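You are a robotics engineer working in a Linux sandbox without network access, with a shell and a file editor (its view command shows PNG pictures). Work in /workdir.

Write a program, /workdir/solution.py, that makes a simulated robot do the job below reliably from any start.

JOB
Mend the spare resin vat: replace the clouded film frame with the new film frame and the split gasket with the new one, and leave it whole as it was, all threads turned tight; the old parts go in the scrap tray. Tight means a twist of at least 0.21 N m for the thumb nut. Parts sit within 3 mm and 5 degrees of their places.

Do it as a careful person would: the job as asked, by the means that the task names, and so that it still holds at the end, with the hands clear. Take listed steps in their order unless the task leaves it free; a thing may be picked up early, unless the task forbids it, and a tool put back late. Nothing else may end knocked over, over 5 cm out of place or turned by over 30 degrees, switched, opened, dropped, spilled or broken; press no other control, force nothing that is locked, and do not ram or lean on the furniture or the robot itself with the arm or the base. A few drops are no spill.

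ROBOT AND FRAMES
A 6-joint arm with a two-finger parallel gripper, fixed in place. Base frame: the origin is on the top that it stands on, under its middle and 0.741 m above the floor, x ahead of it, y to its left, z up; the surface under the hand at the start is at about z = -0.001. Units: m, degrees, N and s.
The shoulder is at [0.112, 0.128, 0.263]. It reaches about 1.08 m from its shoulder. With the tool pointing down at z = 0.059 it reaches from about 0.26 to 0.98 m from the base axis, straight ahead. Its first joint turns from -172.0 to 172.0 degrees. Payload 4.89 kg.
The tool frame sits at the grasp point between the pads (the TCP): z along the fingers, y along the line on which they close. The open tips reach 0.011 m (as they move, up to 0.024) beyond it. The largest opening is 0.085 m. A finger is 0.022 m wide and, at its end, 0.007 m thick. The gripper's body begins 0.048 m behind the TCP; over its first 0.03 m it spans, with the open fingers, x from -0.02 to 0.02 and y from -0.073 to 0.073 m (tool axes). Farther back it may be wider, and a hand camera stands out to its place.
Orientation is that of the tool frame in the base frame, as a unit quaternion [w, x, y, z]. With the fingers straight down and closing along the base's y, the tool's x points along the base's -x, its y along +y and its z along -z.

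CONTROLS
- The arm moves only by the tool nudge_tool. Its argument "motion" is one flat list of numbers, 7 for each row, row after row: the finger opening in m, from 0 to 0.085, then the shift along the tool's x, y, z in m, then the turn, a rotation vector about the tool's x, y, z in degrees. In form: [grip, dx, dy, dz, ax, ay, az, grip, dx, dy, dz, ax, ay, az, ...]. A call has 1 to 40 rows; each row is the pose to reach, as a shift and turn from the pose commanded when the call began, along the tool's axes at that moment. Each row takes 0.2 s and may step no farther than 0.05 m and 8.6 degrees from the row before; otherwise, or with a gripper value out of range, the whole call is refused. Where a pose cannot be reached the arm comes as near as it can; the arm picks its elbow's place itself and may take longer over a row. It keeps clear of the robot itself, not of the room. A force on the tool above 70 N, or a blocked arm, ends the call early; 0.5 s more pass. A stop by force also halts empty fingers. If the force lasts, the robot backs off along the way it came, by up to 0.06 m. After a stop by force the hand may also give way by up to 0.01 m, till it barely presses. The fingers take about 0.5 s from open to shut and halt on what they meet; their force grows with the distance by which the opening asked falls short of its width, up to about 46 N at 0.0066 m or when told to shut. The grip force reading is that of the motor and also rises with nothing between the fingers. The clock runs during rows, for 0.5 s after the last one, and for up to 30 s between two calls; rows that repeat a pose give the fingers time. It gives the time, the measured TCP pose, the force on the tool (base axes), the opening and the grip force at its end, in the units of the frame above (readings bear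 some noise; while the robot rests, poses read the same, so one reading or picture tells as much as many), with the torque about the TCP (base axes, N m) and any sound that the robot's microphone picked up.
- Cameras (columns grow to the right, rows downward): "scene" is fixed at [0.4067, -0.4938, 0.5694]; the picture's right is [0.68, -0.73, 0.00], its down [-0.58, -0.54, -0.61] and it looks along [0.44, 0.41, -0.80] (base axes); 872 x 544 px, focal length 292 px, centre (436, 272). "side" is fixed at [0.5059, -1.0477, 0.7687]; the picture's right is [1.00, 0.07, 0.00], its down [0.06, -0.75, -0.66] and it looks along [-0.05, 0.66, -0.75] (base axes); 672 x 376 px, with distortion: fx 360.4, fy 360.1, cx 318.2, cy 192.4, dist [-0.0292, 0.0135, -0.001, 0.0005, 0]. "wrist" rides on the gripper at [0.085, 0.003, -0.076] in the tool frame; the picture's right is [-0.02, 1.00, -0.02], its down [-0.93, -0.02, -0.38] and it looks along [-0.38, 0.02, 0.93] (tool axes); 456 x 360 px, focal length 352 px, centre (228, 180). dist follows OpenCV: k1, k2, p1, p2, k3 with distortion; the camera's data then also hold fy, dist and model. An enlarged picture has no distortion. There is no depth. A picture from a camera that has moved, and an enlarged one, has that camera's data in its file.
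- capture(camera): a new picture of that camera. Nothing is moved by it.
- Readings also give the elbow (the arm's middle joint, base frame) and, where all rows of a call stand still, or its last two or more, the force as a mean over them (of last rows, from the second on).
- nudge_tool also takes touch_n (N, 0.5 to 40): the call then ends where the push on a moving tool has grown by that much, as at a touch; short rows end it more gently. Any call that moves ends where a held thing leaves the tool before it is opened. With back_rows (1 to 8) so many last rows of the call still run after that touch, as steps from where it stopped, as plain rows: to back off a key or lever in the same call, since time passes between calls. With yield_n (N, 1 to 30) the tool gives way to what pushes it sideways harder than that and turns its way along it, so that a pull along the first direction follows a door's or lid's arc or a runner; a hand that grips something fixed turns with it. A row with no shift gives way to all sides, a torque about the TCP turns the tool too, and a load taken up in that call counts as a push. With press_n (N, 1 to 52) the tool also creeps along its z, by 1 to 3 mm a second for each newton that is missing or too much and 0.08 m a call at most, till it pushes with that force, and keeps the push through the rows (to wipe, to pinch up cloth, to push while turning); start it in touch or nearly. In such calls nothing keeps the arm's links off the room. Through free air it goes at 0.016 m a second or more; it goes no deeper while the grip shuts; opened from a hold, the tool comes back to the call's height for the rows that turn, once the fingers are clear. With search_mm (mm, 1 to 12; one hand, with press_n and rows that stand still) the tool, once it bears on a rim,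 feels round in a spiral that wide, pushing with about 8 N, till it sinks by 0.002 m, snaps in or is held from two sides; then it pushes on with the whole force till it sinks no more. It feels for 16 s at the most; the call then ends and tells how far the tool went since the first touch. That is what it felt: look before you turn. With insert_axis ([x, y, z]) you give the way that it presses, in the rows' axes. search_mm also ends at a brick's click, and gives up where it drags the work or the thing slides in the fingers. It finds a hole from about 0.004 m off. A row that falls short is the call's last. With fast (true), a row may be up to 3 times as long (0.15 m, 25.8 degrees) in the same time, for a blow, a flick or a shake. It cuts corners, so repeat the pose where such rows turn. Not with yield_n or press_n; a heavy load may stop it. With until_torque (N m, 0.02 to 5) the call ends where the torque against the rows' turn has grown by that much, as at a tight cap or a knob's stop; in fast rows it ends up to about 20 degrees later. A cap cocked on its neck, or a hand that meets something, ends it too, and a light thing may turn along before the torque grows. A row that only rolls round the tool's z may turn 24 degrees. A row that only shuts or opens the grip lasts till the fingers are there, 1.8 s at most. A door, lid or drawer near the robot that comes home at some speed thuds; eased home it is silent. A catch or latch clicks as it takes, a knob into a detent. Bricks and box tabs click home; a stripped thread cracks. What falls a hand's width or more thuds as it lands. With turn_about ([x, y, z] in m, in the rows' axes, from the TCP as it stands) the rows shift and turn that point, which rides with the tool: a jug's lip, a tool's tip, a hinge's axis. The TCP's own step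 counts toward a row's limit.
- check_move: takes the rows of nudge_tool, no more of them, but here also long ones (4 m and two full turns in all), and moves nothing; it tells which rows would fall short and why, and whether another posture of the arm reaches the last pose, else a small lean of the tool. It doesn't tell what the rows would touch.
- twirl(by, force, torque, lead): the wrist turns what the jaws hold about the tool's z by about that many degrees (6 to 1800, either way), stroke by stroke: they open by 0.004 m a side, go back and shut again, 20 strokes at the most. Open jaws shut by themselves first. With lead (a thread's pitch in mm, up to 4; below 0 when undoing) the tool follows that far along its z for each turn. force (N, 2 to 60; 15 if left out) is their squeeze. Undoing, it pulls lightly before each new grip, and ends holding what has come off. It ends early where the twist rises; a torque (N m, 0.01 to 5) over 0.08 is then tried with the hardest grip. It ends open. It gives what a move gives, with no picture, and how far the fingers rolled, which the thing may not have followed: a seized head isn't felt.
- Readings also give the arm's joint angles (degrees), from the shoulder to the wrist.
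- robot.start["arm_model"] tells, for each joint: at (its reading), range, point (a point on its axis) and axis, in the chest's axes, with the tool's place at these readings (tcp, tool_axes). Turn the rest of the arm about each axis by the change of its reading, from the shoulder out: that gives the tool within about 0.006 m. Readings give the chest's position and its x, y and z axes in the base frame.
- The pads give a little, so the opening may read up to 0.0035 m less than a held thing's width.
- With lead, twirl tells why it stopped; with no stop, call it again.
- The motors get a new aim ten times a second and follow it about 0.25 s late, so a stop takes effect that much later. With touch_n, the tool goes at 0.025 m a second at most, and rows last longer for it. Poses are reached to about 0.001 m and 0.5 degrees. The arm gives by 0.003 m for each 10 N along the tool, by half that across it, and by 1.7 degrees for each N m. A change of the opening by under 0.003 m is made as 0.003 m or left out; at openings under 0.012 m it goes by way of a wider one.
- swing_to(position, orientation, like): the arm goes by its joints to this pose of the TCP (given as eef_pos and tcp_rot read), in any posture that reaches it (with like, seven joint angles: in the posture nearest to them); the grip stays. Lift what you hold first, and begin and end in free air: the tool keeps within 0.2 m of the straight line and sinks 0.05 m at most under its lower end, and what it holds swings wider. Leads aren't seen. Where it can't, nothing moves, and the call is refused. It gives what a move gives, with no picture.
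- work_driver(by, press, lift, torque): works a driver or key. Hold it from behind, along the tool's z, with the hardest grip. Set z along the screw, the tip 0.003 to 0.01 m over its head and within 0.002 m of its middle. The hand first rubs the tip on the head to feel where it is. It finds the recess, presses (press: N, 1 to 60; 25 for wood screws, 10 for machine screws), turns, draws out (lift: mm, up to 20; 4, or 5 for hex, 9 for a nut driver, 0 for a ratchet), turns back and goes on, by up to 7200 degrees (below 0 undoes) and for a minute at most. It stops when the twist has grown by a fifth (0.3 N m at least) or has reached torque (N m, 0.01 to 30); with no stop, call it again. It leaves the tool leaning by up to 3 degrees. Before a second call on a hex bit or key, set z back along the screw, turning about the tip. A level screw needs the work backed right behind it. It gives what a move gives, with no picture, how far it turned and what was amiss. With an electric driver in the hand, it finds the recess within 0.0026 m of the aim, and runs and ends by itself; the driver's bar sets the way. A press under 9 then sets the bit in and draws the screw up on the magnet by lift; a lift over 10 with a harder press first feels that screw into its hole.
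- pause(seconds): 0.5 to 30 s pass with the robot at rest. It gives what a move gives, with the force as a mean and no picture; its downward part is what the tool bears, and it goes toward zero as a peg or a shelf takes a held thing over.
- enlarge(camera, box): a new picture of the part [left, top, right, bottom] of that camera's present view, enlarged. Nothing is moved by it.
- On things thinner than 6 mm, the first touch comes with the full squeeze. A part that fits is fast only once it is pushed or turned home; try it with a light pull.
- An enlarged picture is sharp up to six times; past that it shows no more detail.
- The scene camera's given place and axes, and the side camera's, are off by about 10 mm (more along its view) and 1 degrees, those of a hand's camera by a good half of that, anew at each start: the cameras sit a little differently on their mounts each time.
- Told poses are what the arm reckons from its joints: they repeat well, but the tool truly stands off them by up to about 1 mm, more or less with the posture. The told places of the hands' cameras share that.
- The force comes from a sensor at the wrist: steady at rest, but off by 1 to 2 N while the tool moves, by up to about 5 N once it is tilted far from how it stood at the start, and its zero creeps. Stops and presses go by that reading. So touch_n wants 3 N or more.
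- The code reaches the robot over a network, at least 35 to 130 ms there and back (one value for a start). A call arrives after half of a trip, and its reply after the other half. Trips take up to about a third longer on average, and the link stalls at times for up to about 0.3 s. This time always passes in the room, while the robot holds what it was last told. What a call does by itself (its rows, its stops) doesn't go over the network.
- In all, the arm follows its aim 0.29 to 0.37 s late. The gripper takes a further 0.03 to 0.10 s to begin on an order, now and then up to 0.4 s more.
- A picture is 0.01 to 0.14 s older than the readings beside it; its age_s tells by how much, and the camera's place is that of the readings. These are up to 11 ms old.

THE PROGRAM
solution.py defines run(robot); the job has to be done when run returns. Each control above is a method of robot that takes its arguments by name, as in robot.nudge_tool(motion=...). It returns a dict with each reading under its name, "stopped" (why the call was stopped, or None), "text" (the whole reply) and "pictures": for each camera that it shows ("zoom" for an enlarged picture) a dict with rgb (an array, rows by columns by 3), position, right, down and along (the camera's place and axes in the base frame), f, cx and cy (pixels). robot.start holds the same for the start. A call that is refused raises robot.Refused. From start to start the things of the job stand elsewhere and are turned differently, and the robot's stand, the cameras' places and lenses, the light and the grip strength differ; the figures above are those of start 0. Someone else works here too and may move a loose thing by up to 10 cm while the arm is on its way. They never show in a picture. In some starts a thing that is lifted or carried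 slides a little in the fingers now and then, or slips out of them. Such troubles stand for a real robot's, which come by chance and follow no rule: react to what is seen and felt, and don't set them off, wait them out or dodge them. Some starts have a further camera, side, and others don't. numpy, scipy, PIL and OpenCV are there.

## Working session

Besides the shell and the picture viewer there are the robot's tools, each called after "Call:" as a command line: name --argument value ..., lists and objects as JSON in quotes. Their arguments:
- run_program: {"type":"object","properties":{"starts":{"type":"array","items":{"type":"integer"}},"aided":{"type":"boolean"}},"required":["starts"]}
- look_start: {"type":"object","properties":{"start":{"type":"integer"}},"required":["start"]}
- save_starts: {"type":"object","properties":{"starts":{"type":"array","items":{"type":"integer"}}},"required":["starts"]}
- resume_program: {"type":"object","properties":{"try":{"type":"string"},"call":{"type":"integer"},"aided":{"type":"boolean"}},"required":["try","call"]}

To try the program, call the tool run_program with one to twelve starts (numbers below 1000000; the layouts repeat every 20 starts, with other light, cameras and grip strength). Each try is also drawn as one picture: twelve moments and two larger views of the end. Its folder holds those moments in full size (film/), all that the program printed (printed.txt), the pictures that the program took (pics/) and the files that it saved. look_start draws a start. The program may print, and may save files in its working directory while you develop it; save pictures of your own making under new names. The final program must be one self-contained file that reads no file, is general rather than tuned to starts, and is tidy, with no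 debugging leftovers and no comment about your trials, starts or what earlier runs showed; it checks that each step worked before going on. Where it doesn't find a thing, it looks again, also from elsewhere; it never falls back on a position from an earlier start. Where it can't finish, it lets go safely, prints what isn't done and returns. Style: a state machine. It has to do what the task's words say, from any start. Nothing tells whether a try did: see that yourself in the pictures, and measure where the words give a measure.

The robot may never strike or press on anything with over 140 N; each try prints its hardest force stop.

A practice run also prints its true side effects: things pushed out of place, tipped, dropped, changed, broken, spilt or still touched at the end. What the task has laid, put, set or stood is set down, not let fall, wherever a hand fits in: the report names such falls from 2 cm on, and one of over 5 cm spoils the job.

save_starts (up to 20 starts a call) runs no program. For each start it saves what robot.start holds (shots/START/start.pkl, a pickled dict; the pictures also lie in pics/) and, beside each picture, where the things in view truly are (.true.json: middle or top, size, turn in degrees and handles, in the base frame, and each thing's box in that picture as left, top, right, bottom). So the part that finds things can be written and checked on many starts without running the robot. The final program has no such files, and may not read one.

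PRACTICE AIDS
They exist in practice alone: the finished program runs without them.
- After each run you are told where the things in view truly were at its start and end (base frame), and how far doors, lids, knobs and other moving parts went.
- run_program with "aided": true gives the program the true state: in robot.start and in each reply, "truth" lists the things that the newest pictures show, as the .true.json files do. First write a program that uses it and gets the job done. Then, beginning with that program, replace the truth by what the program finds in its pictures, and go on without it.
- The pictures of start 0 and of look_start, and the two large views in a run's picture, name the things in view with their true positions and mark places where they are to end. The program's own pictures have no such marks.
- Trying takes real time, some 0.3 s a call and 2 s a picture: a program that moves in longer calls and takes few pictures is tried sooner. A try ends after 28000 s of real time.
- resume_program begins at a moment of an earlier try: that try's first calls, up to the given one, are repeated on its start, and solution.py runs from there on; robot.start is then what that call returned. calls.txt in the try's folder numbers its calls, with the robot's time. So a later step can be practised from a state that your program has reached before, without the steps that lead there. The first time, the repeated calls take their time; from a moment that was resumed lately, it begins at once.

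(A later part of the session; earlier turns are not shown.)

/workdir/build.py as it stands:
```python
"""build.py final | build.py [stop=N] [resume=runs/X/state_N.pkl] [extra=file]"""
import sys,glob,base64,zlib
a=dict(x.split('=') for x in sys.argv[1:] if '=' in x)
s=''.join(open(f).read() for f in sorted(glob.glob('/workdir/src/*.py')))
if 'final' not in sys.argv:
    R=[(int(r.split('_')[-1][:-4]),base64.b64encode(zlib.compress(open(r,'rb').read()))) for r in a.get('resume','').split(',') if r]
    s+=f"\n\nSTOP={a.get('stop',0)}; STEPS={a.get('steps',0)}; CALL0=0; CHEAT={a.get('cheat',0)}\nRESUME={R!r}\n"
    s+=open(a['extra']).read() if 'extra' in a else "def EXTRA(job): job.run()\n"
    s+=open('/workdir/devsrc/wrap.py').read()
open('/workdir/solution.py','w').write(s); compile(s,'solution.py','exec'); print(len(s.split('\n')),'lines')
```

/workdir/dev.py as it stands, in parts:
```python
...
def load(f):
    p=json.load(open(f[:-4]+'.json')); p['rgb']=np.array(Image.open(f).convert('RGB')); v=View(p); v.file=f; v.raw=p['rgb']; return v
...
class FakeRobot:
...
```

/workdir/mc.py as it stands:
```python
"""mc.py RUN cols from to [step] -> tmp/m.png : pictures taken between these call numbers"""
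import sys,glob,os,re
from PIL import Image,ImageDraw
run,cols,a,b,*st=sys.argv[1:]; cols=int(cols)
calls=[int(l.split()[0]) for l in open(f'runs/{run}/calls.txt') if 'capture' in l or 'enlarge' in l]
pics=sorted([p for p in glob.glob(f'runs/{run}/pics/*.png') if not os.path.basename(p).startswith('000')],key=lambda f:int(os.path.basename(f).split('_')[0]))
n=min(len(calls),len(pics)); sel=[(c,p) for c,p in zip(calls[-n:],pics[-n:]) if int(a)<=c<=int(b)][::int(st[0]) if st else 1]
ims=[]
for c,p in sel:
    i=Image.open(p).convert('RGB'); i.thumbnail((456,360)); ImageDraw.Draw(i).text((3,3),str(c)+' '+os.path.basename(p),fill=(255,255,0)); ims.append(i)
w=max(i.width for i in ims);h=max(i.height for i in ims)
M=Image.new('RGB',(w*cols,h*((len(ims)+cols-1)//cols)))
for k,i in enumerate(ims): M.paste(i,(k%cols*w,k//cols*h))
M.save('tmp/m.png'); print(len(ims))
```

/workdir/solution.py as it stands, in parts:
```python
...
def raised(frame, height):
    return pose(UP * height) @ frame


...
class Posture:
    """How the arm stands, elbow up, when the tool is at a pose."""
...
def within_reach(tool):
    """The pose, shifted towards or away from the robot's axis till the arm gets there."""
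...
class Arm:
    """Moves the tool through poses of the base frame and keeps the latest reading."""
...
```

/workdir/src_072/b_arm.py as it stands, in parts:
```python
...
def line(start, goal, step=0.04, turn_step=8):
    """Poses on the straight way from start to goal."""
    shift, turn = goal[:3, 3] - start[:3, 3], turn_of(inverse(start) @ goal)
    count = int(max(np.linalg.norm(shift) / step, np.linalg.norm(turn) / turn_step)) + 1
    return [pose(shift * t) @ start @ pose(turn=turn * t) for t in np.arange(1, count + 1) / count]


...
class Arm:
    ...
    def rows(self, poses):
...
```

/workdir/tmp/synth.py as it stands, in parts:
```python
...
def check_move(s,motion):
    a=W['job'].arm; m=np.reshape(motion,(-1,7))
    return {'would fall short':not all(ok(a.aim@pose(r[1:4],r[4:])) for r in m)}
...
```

Call:
run_program --starts '[400,401,402,403,404,405,406,407,408,409]'

```text
start 400: the program ran to its end; ended at 605 s after 403 calls; force stops 0; side effects: none; picture: runs/074_start400/film.png
truly, at the start (base frame, m): vat carrier middle [0.406, -0.241, 0.029], turned 2.0 degrees; new film frame middle [0.244, -0.274, 0.011], turned -25.0 degrees; new gasket middle [0.307, -0.137, 0.016], turned -25.0 degrees; vat body middle [0.406, -0.241, 0.031], turned 2.0 degrees; dust cover middle [0.406, -0.242, 0.054], turned 2.0 degrees; thumb nut middle [0.32, -0.244, 0.056], turned 2.0 degrees; thumb nut middle [0.492, -0.238, 0.056], turned -170.0 degrees; clouded film frame middle [0.406, -0.24, 0.02], turned 2.0 degrees; split gasket middle [0.406, -0.24, 0.023], turned 2.0 degrees; scrap tray top [0.705, -0.563, 0.002], turned -48.0 degrees; leaflet middle [0.589, -0.1, 0.123], turned -43.0 degrees
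truly, at the end (base frame, m): vat carrier middle [0.556, -0.37, 0.029], turned 29.0 degrees; new film frame middle [0.427, -0.472, 0.011], turned 2.0 degrees; new gasket middle [0.422, -0.322, 0.016], turned 2.0 degrees; vat body middle [0.556, -0.37, 0.031], turned 29.0 degrees; dust cover middle [0.363, 0.23, 0.011], turned -18.0 degrees; thumb nut middle [0.481, -0.412, 0.056], turned 29.0 degrees; thumb nut middle [0.632, -0.329, 0.056], turned -143.0 degrees; clouded film frame middle [0.556, -0.37, 0.02], turned 29.0 degrees; split gasket middle [0.556, -0.37, 0.023], turned 29.0 degrees; scrap tray top [0.705, -0.563, 0.002], turned -48.0 degrees; leaflet middle [0.589, -0.1, 0.123], turned -43.0 degrees; scrap tray middle [0.705, -0.563, 0.013], turned -48.0 degrees
Stopped: the new frame is stuck under the vat. Not done: stand the vat free, take the first nut off, take the second nut off, take the body off, scrap the split gasket, scrap the clouded frame, fit the new frame, fit the new gasket, fit the body, tighten the first nut, tighten the second nut, put the vat back, fit the cover, check the work.

start 401: the program ran to its end; ended at 543 s after 399 calls; force stops 0; side effects: none; picture: runs/074_start401/film.png
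truly, at the start (base frame, m): vat carrier middle [0.358, -0.32, 0.028], turned -46.0 degrees; new film frame middle [0.225, -0.281, 0.008], turned -34.0 degrees; new gasket middle [0.309, -0.157, 0.01], turned -34.0 degrees; vat body middle [0.358, -0.32, 0.031], turned -46.0 degrees; dust cover middle [0.358, -0.32, 0.054], turned -46.0 degrees; thumb nut middle [0.297, -0.258, 0.056], turned -46.0 degrees; thumb nut middle [0.42, -0.383, 0.056], turned -30.0 degrees; clouded film frame middle [0.358, -0.32, 0.019], turned -46.0 degrees; split gasket middle [0.358, -0.32, 0.022], turned -46.0 degrees; scrap tray top [0.697, -0.574, 0.002], turned -38.0 degrees; scrap tray middle [0.697, -0.574, 0.013], turned -38.0 degrees
truly, at the end (base frame, m): vat carrier middle [0.507, -0.414, 0.028], turned -41.0 degrees; new film frame middle [0.225, -0.281, 0.008], turned -34.0 degrees; new gasket middle [0.445, -0.255, 0.009], turned -29.0 degrees; vat body middle [0.507, -0.414, 0.03], turned -41.0 degrees; dust cover middle [0.327, -0.454, 0.01], turned -45.0 degrees; thumb nut middle [0.441, -0.357, 0.055], turned -41.0 degrees; thumb nut middle [0.573, -0.472, 0.056], turned -25.0 degrees; clouded film frame middle [0.507, -0.414, 0.018], turned -41.0 degrees; split gasket middle [0.507, -0.414, 0.021], turned -41.0 degrees; scrap tray top [0.697, -0.574, 0.002], turned -38.0 degrees; leaflet middle [0.66, -0.119, 0.136], turned -41.0 degrees
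Stopped: the new gasket is stuck under the vat. Not done: stand the vat free, take the first nut off, take the second nut off, take the body off, scrap the split gasket, scrap the clouded frame, fit the new frame, fit the new gasket, fit the body, tighten the first nut, tighten the second nut, put the vat back, fit the cover, check the work.

start 402: the program ran to its end; ended at 1166 s after 956 calls; force stops 0; side effects: none; picture: runs/074_start402/film.png
truly, at the start (base frame, m): vat carrier middle [0.287, 0.6, 0.025], turned -99.0 degrees; new film frame middle [0.339, 0.765, 0.004], turned -111.0 degrees; new gasket middle [0.479, 0.71, 0.004], turned -111.0 degrees; vat body middle [0.287, 0.6, 0.027], turned -99.0 degrees; dust cover middle [0.287, 0.599, 0.051], turned -99.0 degrees; thumb nut middle [0.301, 0.686, 0.054], turned -99.0 degrees; thumb nut middle [0.273, 0.512, 0.052], turned 57.0 degrees; clouded film frame middle [0.287, 0.6, 0.016], turned -99.0 degrees; split gasket middle [0.287, 0.6, 0.019], turned -99.0 degrees; scrap tray top [0.051, 0.353, -0.002], turned -139.0 degrees; leaflet middle [0.44, 0.318, 0.118], turned -123.0 degrees; scrap tray middle [0.051, 0.353, 0.01], turned -139.0 degrees
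truly, at the end (base frame, m): vat carrier middle [0.283, 0.599, 0.024], turned -98.0 degrees; new film frame middle [0.284, 0.6, 0.015], turned -98.0 degrees; new gasket middle [0.284, 0.599, 0.017], turned -98.0 degrees; vat body middle [0.284, 0.599, 0.026], turned -98.0 degrees; dust cover middle [0.284, 0.598, 0.049], turned -98.0 degrees; thumb nut middle [0.296, 0.687, 0.051], turned 25.0 degrees; thumb nut middle [0.271, 0.512, 0.051], turned 31.0 degrees; clouded film frame middle [0.092, 0.306, 0.008], turned -138.0 degrees; split gasket middle [0.011, 0.396, 0.008], turned 42.0 degrees; scrap tray top [0.051, 0.352, -0.002], turned -139.0 degrees; scrap tray middle [0.051, 0.352, 0.01], turned -139.0 degrees; leaflet middle [0.44, 0.318, 0.118], turned -123.0 degrees
The vat is mended.

start 403: the program ran to its end; ended at 1320 s after 854 calls; force stops 0; side effects: none; picture: runs/074_start403/film.png
truly, at the start (base frame, m): vat carrier middle [0.518, 0.028, 0.03], turned 10.0 degrees; new film frame middle [0.372, 0.051, 0.009], turned 3.0 degrees; new gasket middle [0.363, 0.201, 0.009], turned 3.0 degrees; vat body middle [0.518, 0.028, 0.032], turned 10.0 degrees; dust cover middle [0.518, 0.028, 0.056], turned 10.0 degrees; thumb nut middle [0.428, 0.013, 0.06], turned 167.0 degrees; thumb nut middle [0.608, 0.044, 0.059], turned -29.0 degrees; clouded film frame middle [0.518, 0.028, 0.02], turned 10.0 degrees; split gasket middle [0.518, 0.028, 0.023], turned 10.0 degrees; scrap tray top [0.879, 0.179, 0.002], turned 4.0 degrees; scrap tray middle [0.879, 0.179, 0.012], turned 4.0 degrees
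truly, at the end (base frame, m): vat carrier middle [0.518, 0.031, 0.029], turned 9.0 degrees; new film frame middle [0.519, 0.032, 0.019], turned 9.0 degrees; new gasket middle [0.517, 0.032, 0.022], turned 9.0 degrees; vat body middle [0.517, 0.031, 0.031], turned 9.0 degrees; dust cover middle [0.517, 0.03, 0.055], turned 9.0 degrees; thumb nut middle [0.428, 0.016, 0.057], turned 90.0 degrees; thumb nut middle [0.608, 0.046, 0.057], turned -88.0 degrees; clouded film frame middle [0.875, 0.244, 0.012], turned 4.0 degrees; split gasket middle [0.883, 0.118, 0.012], turned 4.0 degrees; scrap tray top [0.88, 0.179, 0.002], turned 4.0 degrees; scrap tray middle [0.88, 0.179, 0.012], turned 4.0 degrees
The vat is mended.

start 404: the program ran to its end; ended at 355 s after 320 calls; force stops 0; side effects: none; picture: runs/074_start404/film.png
truly, at the start (base frame, m): vat carrier middle [0.189, -0.613, 0.02], turned -34.0 degrees; new film frame middle [0.065, -0.463, 0.002], turned -66.0 degrees; new gasket middle [0.202, -0.402, 0.001], turned -66.0 degrees; vat body middle [0.189, -0.613, 0.023], turned -34.0 degrees; dust cover middle [0.19, -0.613, 0.046], turned -34.0 degrees; thumb nut middle [0.116, -0.564, 0.048], turned -132.0 degrees; thumb nut middle [0.263, -0.663, 0.049], turned 47.0 degrees; clouded film frame middle [0.189, -0.613, 0.011], turned -34.0 degrees; split gasket middle [0.189, -0.613, 0.014], turned -34.0 degrees; scrap tray top [0.201, -0.878, -0.006], turned -92.0 degrees
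truly, at the end (base frame, m): vat carrier middle [0.255, -0.647, 0.02], turned 0.0 degrees; new film frame middle [0.068, -0.59, 0.002], turned -34.0 degrees; new gasket middle [0.202, -0.402, 0.001], turned -66.0 degrees; vat body middle [0.254, -0.647, 0.023], turned 1.0 degrees; dust cover middle [0.435, -0.252, 0.003], turned -34.0 degrees; thumb nut middle [0.166, -0.647, 0.048], turned -98.0 degrees; thumb nut middle [0.343, -0.646, 0.049], turned 81.0 degrees; clouded film frame middle [0.255, -0.647, 0.011], turned 1.0 degrees; split gasket middle [0.255, -0.647, 0.014], turned 1.0 degrees; scrap tray top [0.201, -0.878, -0.006], turned -92.0 degrees; scrap tray middle [0.201, -0.878, 0.006], turned -92.0 degrees
Stopped: the new frame is stuck under the vat. Not done: stand the vat free, take the first nut off, take the second nut off, take the body off, scrap the split gasket, scrap the clouded frame, fit the new frame, fit the new gasket, fit the body, tighten the first nut, tighten the second nut, put the vat back, fit the cover, check the work.

start 405: the program ran to its end; ended at 1273 s after 836 calls; force stops 0; side effects: none; picture: runs/074_start405/film.png
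truly, at the start (base frame, m): vat carrier middle [0.501, -0.125, 0.024], turned -9.0 degrees; new film frame middle [0.344, -0.032, 0.004], turned -7.0 degrees; new gasket middle [0.363, 0.117, 0.004], turned -7.0 degrees; vat body middle [0.501, -0.125, 0.026], turned -9.0 degrees; dust cover middle [0.502, -0.125, 0.049], turned -9.0 degrees; thumb nut middle [0.416, -0.111, 0.053], turned -43.0 degrees; thumb nut middle [0.587, -0.138, 0.05], turned -9.0 degrees; clouded film frame middle [0.501, -0.125, 0.015], turned -9.0 degrees; split gasket middle [0.501, -0.125, 0.018], turned -9.0 degrees; scrap tray top [0.863, -0.032, -0.003], turned 4.0 degrees; scrap tray middle [0.863, -0.032, 0.009], turned 4.0 degrees
truly, at the end (base frame, m): vat carrier middle [0.499, -0.123, 0.023], turned -10.0 degrees; new film frame middle [0.5, -0.123, 0.014], turned -10.0 degrees; new gasket middle [0.5, -0.123, 0.017], turned -10.0 degrees; vat body middle [0.5, -0.122, 0.025], turned -10.0 degrees; dust cover middle [0.5, -0.122, 0.048], turned -10.0 degrees; thumb nut middle [0.413, -0.107, 0.05], turned -22.0 degrees; thumb nut middle [0.585, -0.138, 0.05], turned -26.0 degrees; clouded film frame middle [0.859, 0.03, 0.008], turned 5.0 degrees; split gasket middle [0.869, -0.091, 0.008], turned 5.0 degrees; scrap tray top [0.863, -0.032, -0.003], turned 4.0 degrees; scrap tray middle [0.863, -0.032, 0.009], turned 4.0 degrees; leaflet middle [0.655, 0.295, 0.131], turned -7.0 degrees
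The vat is mended.

start 406: the program ran to its end; ended at 1104 s after 737 calls; force stops 0; side effects: none; picture: runs/074_start406/film.png
truly, at the start (base frame, m): vat carrier middle [0.633, 0.363, 0.023], turned -137.0 degrees; new film frame middle [0.853, 0.51, 0.003], turned -170.0 degrees; new gasket middle [0.878, 0.362, 0.003], turned -170.0 degrees; vat body middle [0.633, 0.363, 0.025], turned -137.0 degrees; dust cover middle [0.633, 0.363, 0.048], turned -137.0 degrees; thumb nut middle [0.698, 0.424, 0.05], turned -137.0 degrees; thumb nut middle [0.569, 0.301, 0.05], turned -5.0 degrees; clouded film frame middle [0.633, 0.363, 0.013], turned -137.0 degrees; split gasket middle [0.633, 0.363, 0.016], turned -137.0 degrees; scrap tray top [0.252, 0.314, -0.004], turned 177.0 degrees; scrap tray middle [0.252, 0.314, 0.007], turned 177.0 degrees
truly, at the end (base frame, m): vat carrier middle [0.632, 0.361, 0.023], turned -138.0 degrees; new film frame middle [0.632, 0.361, 0.013], turned -138.0 degrees; new gasket middle [0.632, 0.361, 0.016], turned -138.0 degrees; vat body middle [0.632, 0.361, 0.025], turned -139.0 degrees; dust cover middle [0.632, 0.362, 0.048], turned -139.0 degrees; thumb nut middle [0.698, 0.42, 0.05], turned -115.0 degrees; thumb nut middle [0.565, 0.301, 0.05], turned -140.0 degrees; clouded film frame middle [0.257, 0.376, 0.007], turned -3.0 degrees; split gasket middle [0.251, 0.252, 0.007], turned -3.0 degrees; scrap tray top [0.252, 0.314, -0.004], turned 177.0 degrees; scrap tray middle [0.252, 0.314, 0.007], turned 177.0 degrees
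The vat is mended.

start 407: the program ran to its end; ended at 529 s after 374 calls; force stops 0; side effects: none; picture: runs/074_start407/film.png
truly, at the start (base frame, m): vat carrier middle [0.344, -0.841, 0.034], turned 43.0 degrees; new film frame middle [0.293, -0.821, 0.009], turned 89.0 degrees; new gasket middle [0.113, -0.826, 0.008], turned 90.0 degrees; vat body middle [0.344, -0.84, 0.038], turned 43.0 degrees; dust cover middle [0.343, -0.84, 0.061], turned 43.0 degrees; thumb nut middle [0.279, -0.9, 0.061], turned -114.0 degrees; thumb nut middle [0.405, -0.781, 0.065], turned 47.0 degrees; clouded film frame middle [0.346, -0.841, 0.028], turned 43.0 degrees; split gasket middle [0.345, -0.841, 0.03], turned 43.0 degrees; scrap tray top [0.237, -0.434, 0.002], turned -104.0 degrees; scrap tray middle [0.237, -0.434, 0.014], turned -104.0 degrees; leaflet middle [-0.104, -0.616, 0.141], turned 86.0 degrees
truly, at the end (base frame, m): vat carrier middle [0.284, -0.751, 0.032], turned 1.0 degrees; new film frame middle [0.261, -0.721, 0.01], turned 34.0 degrees; new gasket middle [0.113, -0.826, 0.008], turned 90.0 degrees; vat body middle [0.285, -0.75, 0.039], turned 1.0 degrees; dust cover middle [0.37, -0.209, 0.01], turned 84.0 degrees; thumb nut middle [0.197, -0.751, 0.063], turned -141.0 degrees; thumb nut middle [0.37, -0.749, 0.063], turned -167.0 degrees; clouded film frame middle [0.285, -0.752, 0.028], turned 1.0 degrees; split gasket middle [0.285, -0.751, 0.03], turned 1.0 degrees; scrap tray top [0.242, -0.393, 0.002], turned -106.0 degrees; scrap tray middle [0.242, -0.393, 0.014], turned -106.0 degrees; leaflet middle [-0.104, -0.616, 0.141], turned 86.0 degrees
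Stopped: the new frame is stuck under the vat. Not done: stand the vat free, take the first nut off, take the second nut off, take the body off, scrap the split gasket, scrap the clouded frame, fit the new frame, fit the new gasket, fit the body, tighten the first nut, tighten the second nut, put the vat back, fit the cover, check the work.

start 408: the program ran to its end; ended at 1255 s after 848 calls; force stops 0; side effects: none; picture: runs/074_start408/film.png
truly, at the start (base frame, m): vat carrier middle [0.283, -0.506, 0.022], turned -48.0 degrees; new film frame middle [0.216, -0.326, 0.001], turned -44.0 degrees; new gasket middle [0.32, -0.218, 0.001], turned -44.0 degrees; vat body middle [0.283, -0.506, 0.024], turned -48.0 degrees; dust cover middle [0.283, -0.507, 0.047], turned -48.0 degrees; thumb nut middle [0.224, -0.443, 0.05], turned 112.0 degrees; thumb nut middle [0.342, -0.571, 0.048], turned -48.0 degrees; clouded film frame middle [0.283, -0.506, 0.013], turned -48.0 degrees; split gasket middle [0.283, -0.506, 0.016], turned -48.0 degrees; scrap tray top [0.574, -0.627, -0.005], turned -32.0 degrees
truly, at the end (base frame, m): vat carrier middle [0.286, -0.502, 0.02], turned -48.0 degrees; new film frame middle [0.287, -0.502, 0.011], turned -48.0 degrees; new gasket middle [0.286, -0.501, 0.014], turned -48.0 degrees; vat body middle [0.287, -0.502, 0.022], turned -48.0 degrees; dust cover middle [0.287, -0.501, 0.045], turned -48.0 degrees; thumb nut middle [0.228, -0.437, 0.047], turned 13.0 degrees; thumb nut middle [0.344, -0.566, 0.047], turned -159.0 degrees; clouded film frame middle [0.606, -0.574, 0.005], turned -31.0 degrees; split gasket middle [0.542, -0.675, 0.005], turned -32.0 degrees; scrap tray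 top [0.574, -0.627, -0.005], turned -32.0 degrees; scrap tray middle [0.574, -0.627, 0.005], turned -32.0 degrees
The vat is mended.

start 409: the program ran to its end; ended at 1216 s after 810 calls; force stops 0; side effects: none; picture: runs/074_start409/film.png
truly, at the start (base frame, m): vat carrier middle [0.768, 0.007, 0.023], turned 154.0 degrees; new film frame middle [0.884, -0.065, 0.003], turned 162.0 degrees; new gasket middle [0.856, -0.204, 0.003], turned 172.0 degrees; vat body middle [0.768, 0.007, 0.025], turned 154.0 degrees; dust cover middle [0.767, 0.007, 0.048], turned 154.0 degrees; thumb nut middle [0.845, -0.031, 0.05], turned -60.0 degrees; thumb nut middle [0.689, 0.045, 0.05], turned 75.0 degrees; clouded film frame middle [0.768, 0.007, 0.014], turned 154.0 degrees; split gasket middle [0.768, 0.007, 0.017], turned 154.0 degrees; scrap tray top [0.397, -0.065, -0.004], turned -98.0 degrees; scrap tray middle [0.397, -0.065, 0.007], turned -98.0 degrees
truly, at the end (base frame, m): vat carrier middle [0.767, 0.007, 0.022], turned 153.0 degrees; new film frame middle [0.767, 0.008, 0.013], turned 154.0 degrees; new gasket middle [0.767, 0.008, 0.016], turned 153.0 degrees; vat body middle [0.767, 0.008, 0.024], turned 153.0 degrees; dust cover middle [0.768, 0.008, 0.047], turned 153.0 degrees; thumb nut middle [0.845, -0.032, 0.049], turned -128.0 degrees; thumb nut middle [0.69, 0.046, 0.049], turned -24.0 degrees; clouded film frame middle [0.456, -0.073, 0.006], turned 82.0 degrees; split gasket middle [0.337, -0.057, 0.006], turned 82.0 degrees; scrap tray top [0.397, -0.066, -0.004], turned -98.0 degrees; scrap tray middle [0.397, -0.066, 0.007], turned -98.0 degrees; leaflet middle [0.489, -0.38, 0.128], turned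 -164.0 degrees
The vat is mended.
```

Call:
run_program --starts '[410,411,412,413,414,415,416,417,418,419]'

```text
start 410: the program ran to its end; ended at 1201 s after 781 calls; force stops 0; side effects: none; picture: runs/075_start410/film.png
truly, at the start (base frame, m): vat carrier middle [0.589, 0.155, 0.028], turned 39.0 degrees; new film frame middle [0.348, 0.106, 0.008], turned 25.0 degrees; new gasket middle [0.285, 0.242, 0.008], turned 25.0 degrees; vat body middle [0.589, 0.155, 0.03], turned 39.0 degrees; dust cover middle [0.589, 0.155, 0.054], turned 39.0 degrees; thumb nut middle [0.52, 0.099, 0.056], turned 39.0 degrees; thumb nut middle [0.659, 0.211, 0.056], turned -10.0 degrees; clouded film frame middle [0.589, 0.155, 0.019], turned 39.0 degrees; split gasket middle [0.589, 0.155, 0.022], turned 39.0 degrees; scrap tray top [0.841, 0.317, 0.002], turned 11.0 degrees; leaflet middle [0.52, 0.593, 0.135], turned 15.0 degrees
truly, at the end (base frame, m): vat carrier middle [0.586, 0.155, 0.028], turned 37.0 degrees; new film frame middle [0.586, 0.155, 0.019], turned 37.0 degrees; new gasket middle [0.587, 0.155, 0.022], turned 37.0 degrees; vat body middle [0.586, 0.155, 0.03], turned 37.0 degrees; dust cover middle [0.587, 0.155, 0.054], turned 37.0 degrees; thumb nut middle [0.514, 0.102, 0.056], turned -25.0 degrees; thumb nut middle [0.657, 0.208, 0.056], turned -61.0 degrees; clouded film frame middle [0.829, 0.378, 0.012], turned 12.0 degrees; split gasket middle [0.854, 0.257, 0.012], turned -169.0 degrees; scrap tray top [0.842, 0.317, 0.002], turned 11.0 degrees; scrap tray middle [0.842, 0.317, 0.012], turned 11.0 degrees; leaflet middle [0.52, 0.593, 0.135], turned 15.0 degrees
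The vat is mended.

start 411: the program ran to its end; ended at 1263 s after 896 calls; force stops 0; side effects: none; picture: runs/075_start411/film.png
truly, at the start (base frame, m): vat carrier middle [0.324, 0.08, 0.039], turned -28.0 degrees; new film frame middle [0.312, 0.129, 0.01], turned 10.0 degrees; new gasket middle [0.287, 0.276, 0.01], turned 9.0 degrees; vat body middle [0.324, 0.08, 0.043], turned -27.0 degrees; dust cover middle [0.325, 0.081, 0.067], turned -28.0 degrees; thumb nut middle [0.242, 0.125, 0.066], turned 35.0 degrees; thumb nut middle [0.404, 0.039, 0.072], turned -28.0 degrees; clouded film frame middle [0.324, 0.079, 0.031], turned -27.0 degrees; split gasket middle [0.324, 0.079, 0.034], turned -27.0 degrees; scrap tray top [0.817, 0.278, 0.003], turned -5.0 degrees; leaflet middle [0.43, 0.535, 0.141], turned 10.0 degrees
truly, at the end (base frame, m): vat carrier middle [0.537, 0.226, 0.03], turned -28.0 degrees; new film frame middle [0.538, 0.226, 0.021], turned -28.0 degrees; new gasket middle [0.537, 0.226, 0.024], turned -28.0 degrees; vat body middle [0.537, 0.226, 0.032], turned -28.0 degrees; dust cover middle [0.584, 0.361, 0.012], turned -28.0 degrees; thumb nut middle [0.456, 0.269, 0.059], turned -10.0 degrees; thumb nut middle [0.384, 0.409, 0.011], turned -27.0 degrees; clouded film frame middle [0.823, 0.341, 0.014], turned 174.0 degrees; split gasket middle [0.81, 0.214, 0.014], turned -6.0 degrees; scrap tray top [0.817, 0.278, 0.003], turned -5.0 degrees; leaflet middle [0.43, 0.536, 0.141], turned 10.0 degrees
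Stopped: the thumb nut is not to be seen. Not done: tighten the second nut, put the vat back, fit the cover, check the work.

start 412: the program ran to its end; ended at 1439 s after 1105 calls; force stops 0; side effects: none; picture: runs/075_start412/film.png
truly, at the start (base frame, m): vat carrier middle [0.183, 0.399, 0.035], turned 60.0 degrees; new film frame middle [0.13, 0.284, 0.015], turned 64.0 degrees; new gasket middle [-0.006, 0.352, 0.011], turned 60.0 degrees; vat body middle [0.182, 0.4, 0.038], turned 60.0 degrees; dust cover middle [0.18, 0.402, 0.061], turned 60.0 degrees; thumb nut middle [0.136, 0.322, 0.065], turned 24.0 degrees; thumb nut middle [0.226, 0.479, 0.064], turned -63.0 degrees; clouded film frame middle [0.183, 0.399, 0.026], turned 60.0 degrees; split gasket middle [0.183, 0.4, 0.029], turned 60.0 degrees; scrap tray top [0.449, 0.762, 0.004], turned 37.0 degrees; leaflet middle [0.083, 0.824, 0.128], turned 59.0 degrees
truly, at the end (base frame, m): vat carrier middle [0.174, 0.411, 0.031], turned 61.0 degrees; new film frame middle [0.173, 0.412, 0.021], turned 61.0 degrees; new gasket middle [0.174, 0.412, 0.024], turned 61.0 degrees; vat body middle [0.174, 0.412, 0.033], turned 61.0 degrees; dust cover middle [0.174, 0.413, 0.057], turned 61.0 degrees; thumb nut middle [0.131, 0.332, 0.059], turned 70.0 degrees; thumb nut middle [0.218, 0.49, 0.059], turned -165.0 degrees; clouded film frame middle [0.484, 0.713, 0.015], turned 37.0 degrees; split gasket middle [0.41, 0.812, 0.015], turned 37.0 degrees; scrap tray top [0.449, 0.763, 0.004], turned 37.0 degrees; scrap tray middle [0.449, 0.763, 0.016], turned 37.0 degrees
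The vat is mended.

start 413: the program ran to its end; ended at 1165 s after 715 calls; force stops 0; side effects: none; picture: runs/075_start413/film.png
truly, at the start (base frame, m): vat carrier middle [0.16, -0.665, 0.029], turned 119.0 degrees; new film frame middle [0.239, -0.873, 0.009], turned 99.0 degrees; new gasket middle [0.091, -0.895, 0.009], turned 99.0 degrees; vat body middle [0.16, -0.665, 0.031], turned 119.0 degrees; dust cover middle [0.16, -0.665, 0.054], turned 119.0 degrees; thumb nut middle [0.204, -0.742, 0.057], turned 108.0 degrees; thumb nut middle [0.117, -0.587, 0.057], turned 155.0 degrees; clouded film frame middle [0.16, -0.665, 0.02], turned 119.0 degrees; split gasket middle [0.16, -0.665, 0.022], turned 119.0 degrees; scrap tray top [0.182, -0.282, 0.003], turned 99.0 degrees
truly, at the end (base frame, m): vat carrier middle [0.162, -0.664, 0.029], turned 119.0 degrees; new film frame middle [0.162, -0.665, 0.02], turned 119.0 degrees; new gasket middle [0.163, -0.664, 0.022], turned 119.0 degrees; vat body middle [0.163, -0.664, 0.031], turned 119.0 degrees; dust cover middle [0.162, -0.664, 0.054], turned 119.0 degrees; thumb nut middle [0.205, -0.741, 0.056], turned 170.0 degrees; thumb nut middle [0.118, -0.587, 0.056], turned 92.0 degrees; clouded film frame middle [0.243, -0.273, 0.013], turned 98.0 degrees; split gasket middle [0.12, -0.29, 0.013], turned -81.0 degrees; scrap tray top [0.182, -0.282, 0.003], turned 99.0 degrees; scrap tray middle [0.182, -0.282, 0.013], turned 99.0 degrees
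The vat is mended.

start 414: the program ran to its end; ended at 1157 s after 707 calls; force stops 0; side effects: none; picture: runs/075_start414/film.png
truly, at the start (base frame, m): vat carrier middle [0.63, 0.143, 0.027], turned 168.0 degrees; new film frame middle [0.918, 0.033, 0.008], turned 170.0 degrees; new gasket middle [0.891, -0.115, 0.008], turned 170.0 degrees; vat body middle [0.63, 0.143, 0.029], turned 168.0 degrees; dust cover middle [0.63, 0.143, 0.053], turned 168.0 degrees; thumb nut middle [0.716, 0.126, 0.054], turned 168.0 degrees; thumb nut middle [0.544, 0.161, 0.055], turned 3.0 degrees; clouded film frame middle [0.63, 0.143, 0.018], turned 168.0 degrees; split gasket middle [0.63, 0.143, 0.021], turned 168.0 degrees; scrap tray top [0.311, 0.107, 0.002], turned 168.0 degrees; scrap tray middle [0.311, 0.107, 0.013], turned 168.0 degrees
truly, at the end (base frame, m): vat carrier middle [0.629, 0.143, 0.027], turned 168.0 degrees; new film frame middle [0.629, 0.143, 0.018], turned 168.0 degrees; new gasket middle [0.629, 0.143, 0.021], turned 168.0 degrees; vat body middle [0.628, 0.142, 0.029], turned 168.0 degrees; dust cover middle [0.628, 0.143, 0.053], turned 168.0 degrees; thumb nut middle [0.715, 0.124, 0.054], turned 160.0 degrees; thumb nut middle [0.543, 0.162, 0.054], turned -81.0 degrees; clouded film frame middle [0.323, 0.163, 0.012], turned 168.0 degrees; split gasket middle [0.298, 0.044, 0.012], turned 168.0 degrees; scrap tray top [0.31, 0.107, 0.002], turned 168.0 degrees; scrap tray middle [0.31, 0.107, 0.013], turned 168.0 degrees
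The vat is mended.

start 415: the program ran to its end; ended at 1285 s after 840 calls; force stops 0; side effects: none; picture: runs/075_start415/film.png
truly, at the start (base frame, m): vat carrier middle [0.359, -0.758, 0.037], turned 94.0 degrees; new film frame middle [0.3, -0.806, 0.008], turned 99.0 degrees; new gasket middle [0.152, -0.83, 0.008], turned 99.0 degrees; vat body middle [0.359, -0.759, 0.041], turned 94.0 degrees; dust cover middle [0.359, -0.757, 0.066], turned 94.0 degrees; thumb nut middle [0.366, -0.851, 0.076], turned 24.0 degrees; thumb nut middle [0.353, -0.661, 0.06], turned -178.0 degrees; clouded film frame middle [0.359, -0.76, 0.028], turned 94.0 degrees; split gasket middle [0.359, -0.759, 0.031], turned 94.0 degrees; scrap tray top [0.262, -0.444, 0.001], turned -56.0 degrees; leaflet middle [-0.077, -0.565, 0.128], turned 97.0 degrees
truly, at the end (base frame, m): vat carrier middle [0.36, -0.756, 0.029], turned 92.0 degrees; new film frame middle [0.36, -0.756, 0.019], turned 92.0 degrees; new gasket middle [0.361, -0.756, 0.022], turned 92.0 degrees; vat body middle [0.36, -0.757, 0.032], turned 92.0 degrees; dust cover middle [0.359, -0.757, 0.057], turned 92.0 degrees; thumb nut middle [0.364, -0.851, 0.059], turned -155.0 degrees; thumb nut middle [0.357, -0.66, 0.059], turned -20.0 degrees; clouded film frame middle [0.207, -0.482, 0.012], turned -56.0 degrees; split gasket middle [0.316, -0.408, 0.012], turned 124.0 degrees; scrap tray top [0.262, -0.444, 0.001], turned -56.0 degrees; leaflet middle [-0.077, -0.565, 0.128], turned 97.0 degrees; scrap tray middle [0.262, -0.444, 0.012], turned -56.0 degrees
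The vat is mended.

start 416: the program ran to its end; ended at 1152 s after 914 calls; force stops 0; side effects: none; picture: runs/075_start416/film.png
truly, at the start (base frame, m): vat carrier middle [0.11, 0.731, 0.031], turned -121.0 degrees; new film frame middle [0.263, 0.953, 0.01], turned -133.0 degrees; new gasket middle [0.372, 0.85, 0.01], turned -133.0 degrees; vat body middle [0.11, 0.731, 0.034], turned -121.0 degrees; dust cover middle [0.11, 0.731, 0.059], turned -121.0 degrees; thumb nut middle [0.16, 0.812, 0.062], turned -142.0 degrees; thumb nut middle [0.061, 0.649, 0.061], turned -121.0 degrees; clouded film frame middle [0.11, 0.731, 0.021], turned -121.0 degrees; split gasket middle [0.11, 0.731, 0.024], turned -121.0 degrees; scrap tray top [0.002, 0.372, 0.003], turned -127.0 degrees; scrap tray middle [0.002, 0.372, 0.014], turned -127.0 degrees; leaflet middle [0.435, 0.549, 0.133], turned -121.0 degrees
truly, at the end (base frame, m): vat carrier middle [0.111, 0.729, 0.031], turned -122.0 degrees; new film frame middle [0.111, 0.729, 0.021], turned -122.0 degrees; new gasket middle [0.111, 0.729, 0.024], turned -122.0 degrees; vat body middle [0.111, 0.728, 0.033], turned -122.0 degrees; dust cover middle [0.112, 0.729, 0.059], turned -122.0 degrees; thumb nut middle [0.161, 0.81, 0.061], turned -51.0 degrees; thumb nut middle [0.061, 0.648, 0.061], turned 42.0 degrees; clouded film frame middle [0.054, 0.331, 0.014], turned -127.0 degrees; split gasket middle [-0.051, 0.411, 0.014], turned -127.0 degrees; scrap tray top [0.002, 0.372, 0.003], turned -127.0 degrees; scrap tray middle [0.002, 0.372, 0.014], turned -127.0 degrees
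The vat is mended.

start 417: the program ran to its end; ended at 1130 s after 733 calls; force stops 0; side effects: none; picture: runs/075_start417/film.png
truly, at the start (base frame, m): vat carrier middle [0.621, 0.143, 0.022], turned -159.0 degrees; new film frame middle [0.894, 0.155, 0.002], turned -173.0 degrees; new gasket middle [0.914, 0.007, 0.002], turned -173.0 degrees; vat body middle [0.621, 0.143, 0.025], turned -159.0 degrees; dust cover middle [0.621, 0.143, 0.049], turned -159.0 degrees; thumb nut middle [0.707, 0.176, 0.053], turned 116.0 degrees; thumb nut middle [0.534, 0.11, 0.053], turned 126.0 degrees; clouded film frame middle [0.621, 0.143, 0.013], turned -159.0 degrees; split gasket middle [0.621, 0.143, 0.016], turned -159.0 degrees; scrap tray top [0.299, 0.159, -0.005], turned 169.0 degrees; leaflet middle [0.45, -0.172, 0.12], turned 167.0 degrees; scrap tray middle [0.299, 0.159, 0.006], turned 169.0 degrees
truly, at the end (base frame, m): vat carrier middle [0.621, 0.143, 0.022], turned -159.0 degrees; new film frame middle [0.622, 0.143, 0.013], turned -159.0 degrees; new gasket middle [0.621, 0.142, 0.016], turned -159.0 degrees; vat body middle [0.621, 0.143, 0.024], turned -159.0 degrees; dust cover middle [0.621, 0.142, 0.049], turned -159.0 degrees; thumb nut middle [0.707, 0.175, 0.051], turned 4.0 degrees; thumb nut middle [0.534, 0.11, 0.051], turned 105.0 degrees; clouded film frame middle [0.311, 0.221, 0.006], turned 169.0 degrees; split gasket middle [0.287, 0.096, 0.006], turned -11.0 degrees; scrap tray top [0.299, 0.159, -0.005], turned 169.0 degrees; scrap tray middle [0.299, 0.159, 0.006], turned 169.0 degrees
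The vat is mended.

start 418: the program ran to its end; ended at 13 s after 15 calls; force stops 0; side effects: none; picture: runs/075_start418/film.png
truly, at the start (base frame, m): vat carrier middle [0.119, -0.628, 0.027], turned 120.0 degrees; new film frame middle [0.157, -0.901, 0.008], turned 98.0 degrees; new gasket middle [0.009, -0.924, 0.008], turned 98.0 degrees; vat body middle [0.119, -0.628, 0.03], turned 120.0 degrees; dust cover middle [0.119, -0.628, 0.052], turned 120.0 degrees; thumb nut middle [0.162, -0.703, 0.054], turned 120.0 degrees; thumb nut middle [0.075, -0.553, 0.054], turned 120.0 degrees; clouded film frame middle [0.119, -0.628, 0.018], turned 120.0 degrees; split gasket middle [0.119, -0.628, 0.021], turned 120.0 degrees; scrap tray top [0.126, -0.298, 0.002], turned 83.0 degrees; leaflet middle [-0.179, -0.524, 0.122], turned 83.0 degrees
truly, at the end (base frame, m): vat carrier middle [0.119, -0.628, 0.027], turned 120.0 degrees; new film frame middle [0.157, -0.901, 0.008], turned 98.0 degrees; new gasket middle [0.009, -0.924, 0.008], turned 98.0 degrees; vat body middle [0.119, -0.628, 0.03], turned 120.0 degrees; dust cover middle [0.119, -0.628, 0.052], turned 120.0 degrees; thumb nut middle [0.162, -0.703, 0.054], turned 120.0 degrees; thumb nut middle [0.075, -0.553, 0.054], turned 120.0 degrees; clouded film frame middle [0.119, -0.628, 0.018], turned 120.0 degrees; split gasket middle [0.119, -0.628, 0.021], turned 120.0 degrees; scrap tray top [0.126, -0.298, 0.002], turned 83.0 degrees; leaflet middle [-0.179, -0.524, 0.122], turned 83.0 degrees
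Stopped: the arm fell short. Not done: look the bench over, take the cover off, stand the vat free, take the first nut off, take the second nut off, take the body off, scrap the split gasket, scrap the clouded frame, fit the new frame, fit the new gasket, fit the body, tighten the first nut, tighten the second nut, put the vat back, fit the cover, check the work.

start 419: the program ran to its end; ended at 1115 s after 711 calls; force stops 0; side effects: none; picture: runs/075_start419/film.png
truly, at the start (base frame, m): vat carrier middle [0.395, -0.533, 0.028], turned 103.0 degrees; new film frame middle [0.443, -0.802, 0.008], turned 91.0 degrees; new gasket middle [0.293, -0.805, 0.008], turned 91.0 degrees; vat body middle [0.395, -0.533, 0.03], turned 103.0 degrees; dust cover middle [0.395, -0.533, 0.054], turned 103.0 degrees; thumb nut middle [0.416, -0.621, 0.057], turned 175.0 degrees; thumb nut middle [0.373, -0.444, 0.057], turned 30.0 degrees; clouded film frame middle [0.395, -0.533, 0.018], turned 103.0 degrees; split gasket middle [0.395, -0.533, 0.021], turned 103.0 degrees; scrap tray top [0.244, -0.228, 0.001], turned 101.0 degrees
truly, at the end (base frame, m): vat carrier middle [0.395, -0.532, 0.028], turned 104.0 degrees; new film frame middle [0.395, -0.533, 0.018], turned 104.0 degrees; new gasket middle [0.395, -0.532, 0.021], turned 104.0 degrees; vat body middle [0.395, -0.532, 0.03], turned 104.0 degrees; dust cover middle [0.394, -0.532, 0.054], turned 104.0 degrees; thumb nut middle [0.416, -0.62, 0.056], turned 155.0 degrees; thumb nut middle [0.373, -0.444, 0.056], turned 38.0 degrees; clouded film frame middle [0.232, -0.166, 0.011], turned 11.0 degrees; split gasket middle [0.256, -0.289, 0.011], turned 11.0 degrees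; scrap tray top [0.244, -0.228, 0.001], turned 101.0 degrees; scrap tray middle [0.244, -0.228, 0.011], turned 101.0 degrees
The vat is mended.
```

```bash
cd /workdir; cat runs/075_start418/calls.txt | head -8; cat runs/075_start418/pics/000_wrist.json | tr -d ' \n' | cut -c1-400; echo; python3 - <<'E'
L=[l.split() for l in open('/workdir/runs/075_start411/calls.txt')]
print(' '.join(f"{l[0]}{l[3][:2]}" for l in L if l[0].isdigit() and 640<=int(l[0])<=730))
E
python3 mc.py 075_start411 4 650 720 2
```

```text
1 1.1 s nudge_tool
2 1.9 s nudge_tool
3 2.8 s nudge_tool
4 3.7 s nudge_tool
5 4.6 s nudge_tool
6 5.4 s nudge_tool
7 6.3 s nudge_tool
8 7.2 s nudge_tool
{"position":[-0.2888,-0.746,0.29],"right":[-0.0944,0.9952,-0.0245],"down":[0.8836,0.0952,0.4586],"along":[0.4588,0.0217,-0.8883],"f":348.9,"cx":228.0,"cy":180.0,"age_s":0.037}

640nu 641nu 642nu 643nu 644nu 645nu 646nu 647nu 648nu 649nu 650nu 651nu 652nu 653nu 654nu 655nu 656nu 657nu 658nu 659nu 660nu 661nu 662nu 663nu 664nu 665nu 666nu 667nu 668nu 669nu 670nu 671nu 672nu 673nu 674nu 675nu 676nu 677ch 678nu 679ca 680ch 681nu 682nu 683ca 684ch 685nu 686ca 687ch 688nu 689ca 690ch 691nu 692ca 693ch 694nu 695ca 696ch 697nu 698ca 699ch 700nu 701ca 702ch 703nu 704ca 705ch 706nu 707ca 708ch 709nu 710nu 711ca 712ch 713nu 714ca 715ch 716nu 717nu 718ca 719nu 720nu 721ch 722nu 723ca 724ch 725nu 726nu 727ca 728ch 729nu 730ca
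7
```

View /workdir/tmp/m.png

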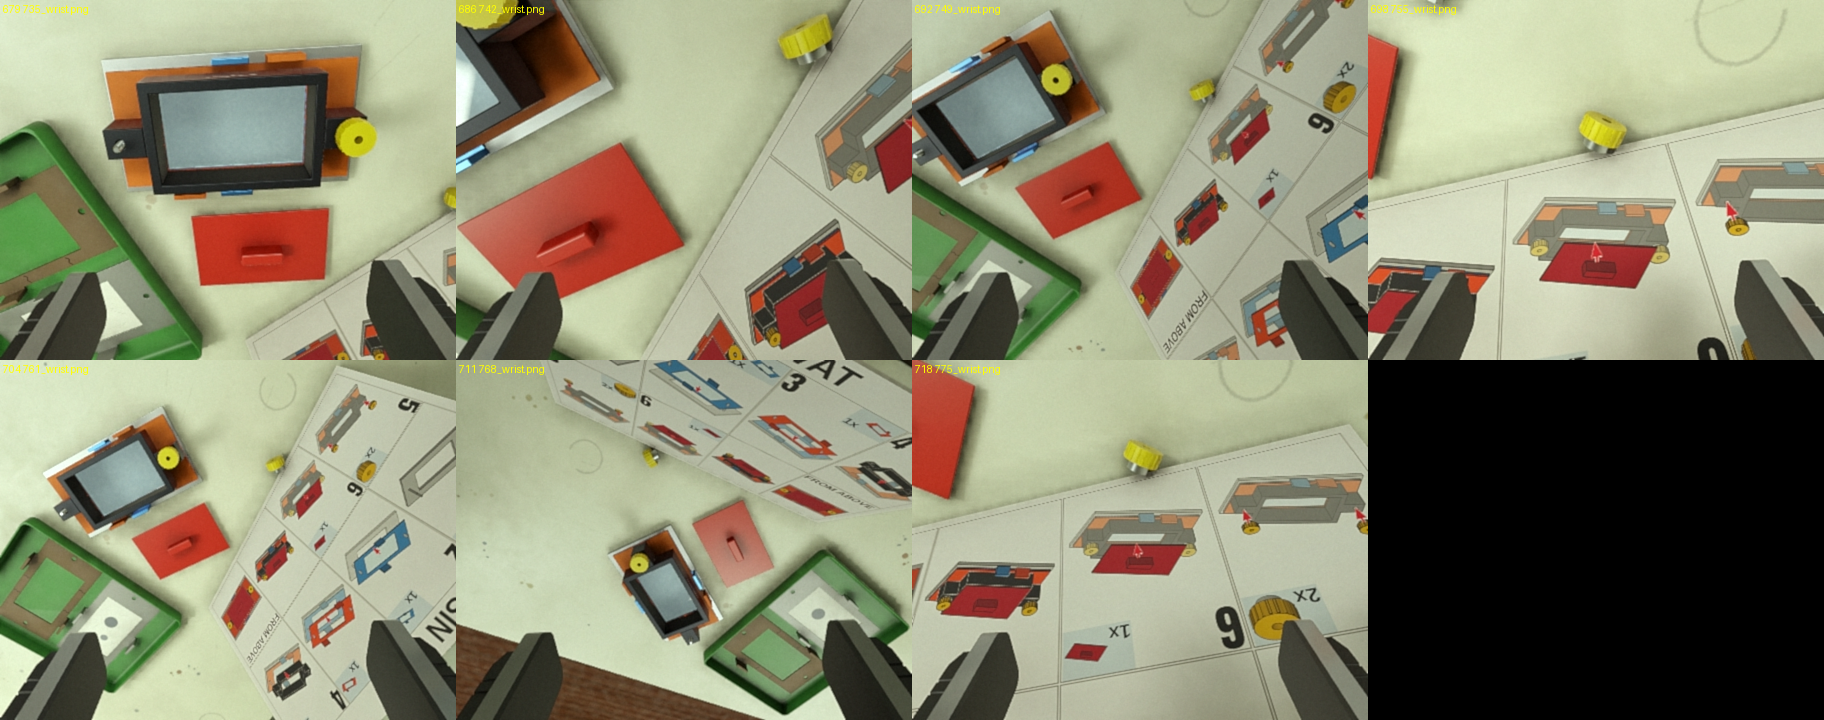

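Call:
save_starts --starts '[418]'

```text
shots/418: start.pkl, pics/000_scene.true.json, pics/000_wrist.true.json, pics/000_side.true.json
```

```bash
cd /workdir && cmp solution.py tmp/final_074.py; cat > tmp/t76.py <<'E'
from dev import *
for n in (418,):
    s=pickle.load(open(f'shots/{n}/start.pkl','rb'))
    R=FakeRobot(); R.start=s; a=Arm(R); p=Posture(a.pose)
    print({k:s[k] for k in ('eef_pos','tcp_rot','joint angles','elbow')}, p.stretch,p.ahead,p.swing,p.roll)
    g=within_reach(raised(a.aim,max(0,.42-a.aim[2,3]))); print(g[:3,3],Posture(g).stretch)
print(sorted(round(pickle.load(open(f,'rb'))['joint angles'][-1]) for f in glob.glob('shots/*/start.pkl')))
print([(j.get('at'),j.get('range')) for j in (s['arm_model']['joints'] if 'joints' in s['arm_model'] else [])])
E
./py tmp/t76.py; python3 - <<'E'
L=[l.split() for l in open('/workdir/runs/075_start411/calls.txt')]
print(' '.join(f"{l[0]}" for l in L if l[0].isdigit() and l[3]=='capture' and 150<=int(l[0])<=680))
E
```

```text
{'eef_pos': [-0.2089, -0.7478, 0.2155], 'tcp_rot': [-0.001, 0.0, 1.0, -0.001], 'joint angles': [-119.5, 45.7, 0.0, 59.5, 105.3, 90.0, -119.5], 'elbow': [-0.084, -0.268, 0.56]} 0.709762493367452 0.6826703879291796 -119.47228247347682 -119.47234158739809
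[-0.2089 -0.7478  0.42  ] 0.7905831334504134
[-120, -106, -84, -83, -83, -82, -65, -61, -58, -55, -53, -52, -47, -34, -26, -23, -22, -20, -15, -14, -11, -10, 2, 4, 6, 27, 32, 36, 41, 46, 63, 67, 103]
[]
162 166 169 173 176 179 183 186 190 260 263 267 270 274 356 359 362 365 368 371 375 378 382 387 390 394 415 418 421 425 446 449 452 455 458 462 483 486 489 493 496 500 522 526 529 533 536 540 560 564 567 571 574 578 598 602 605 609 612 616 679
```

```bash
cd /workdir && python3 mc.py 075_start411 4 356 394 2 && cat > tmp/x76.py <<'E'
def EXTRA(job):
    a=job.arm
    for z in (0.25,0.3,0.36,0.42):
        r=job.robot.check_move(motion=a.rows([raised(a.aim,z-a.aim[2,3])])); print(z,r['text'][:300].replace('\n',' | '))
    r=job.robot.nudge_tool(motion=a.rows(line(a.aim,raised(a.aim,0.42-a.aim[2,3])))); print(r['text'][:900])
E
python3 build.py extra=tmp/x76.py
```

```text
6
1689 lines
```

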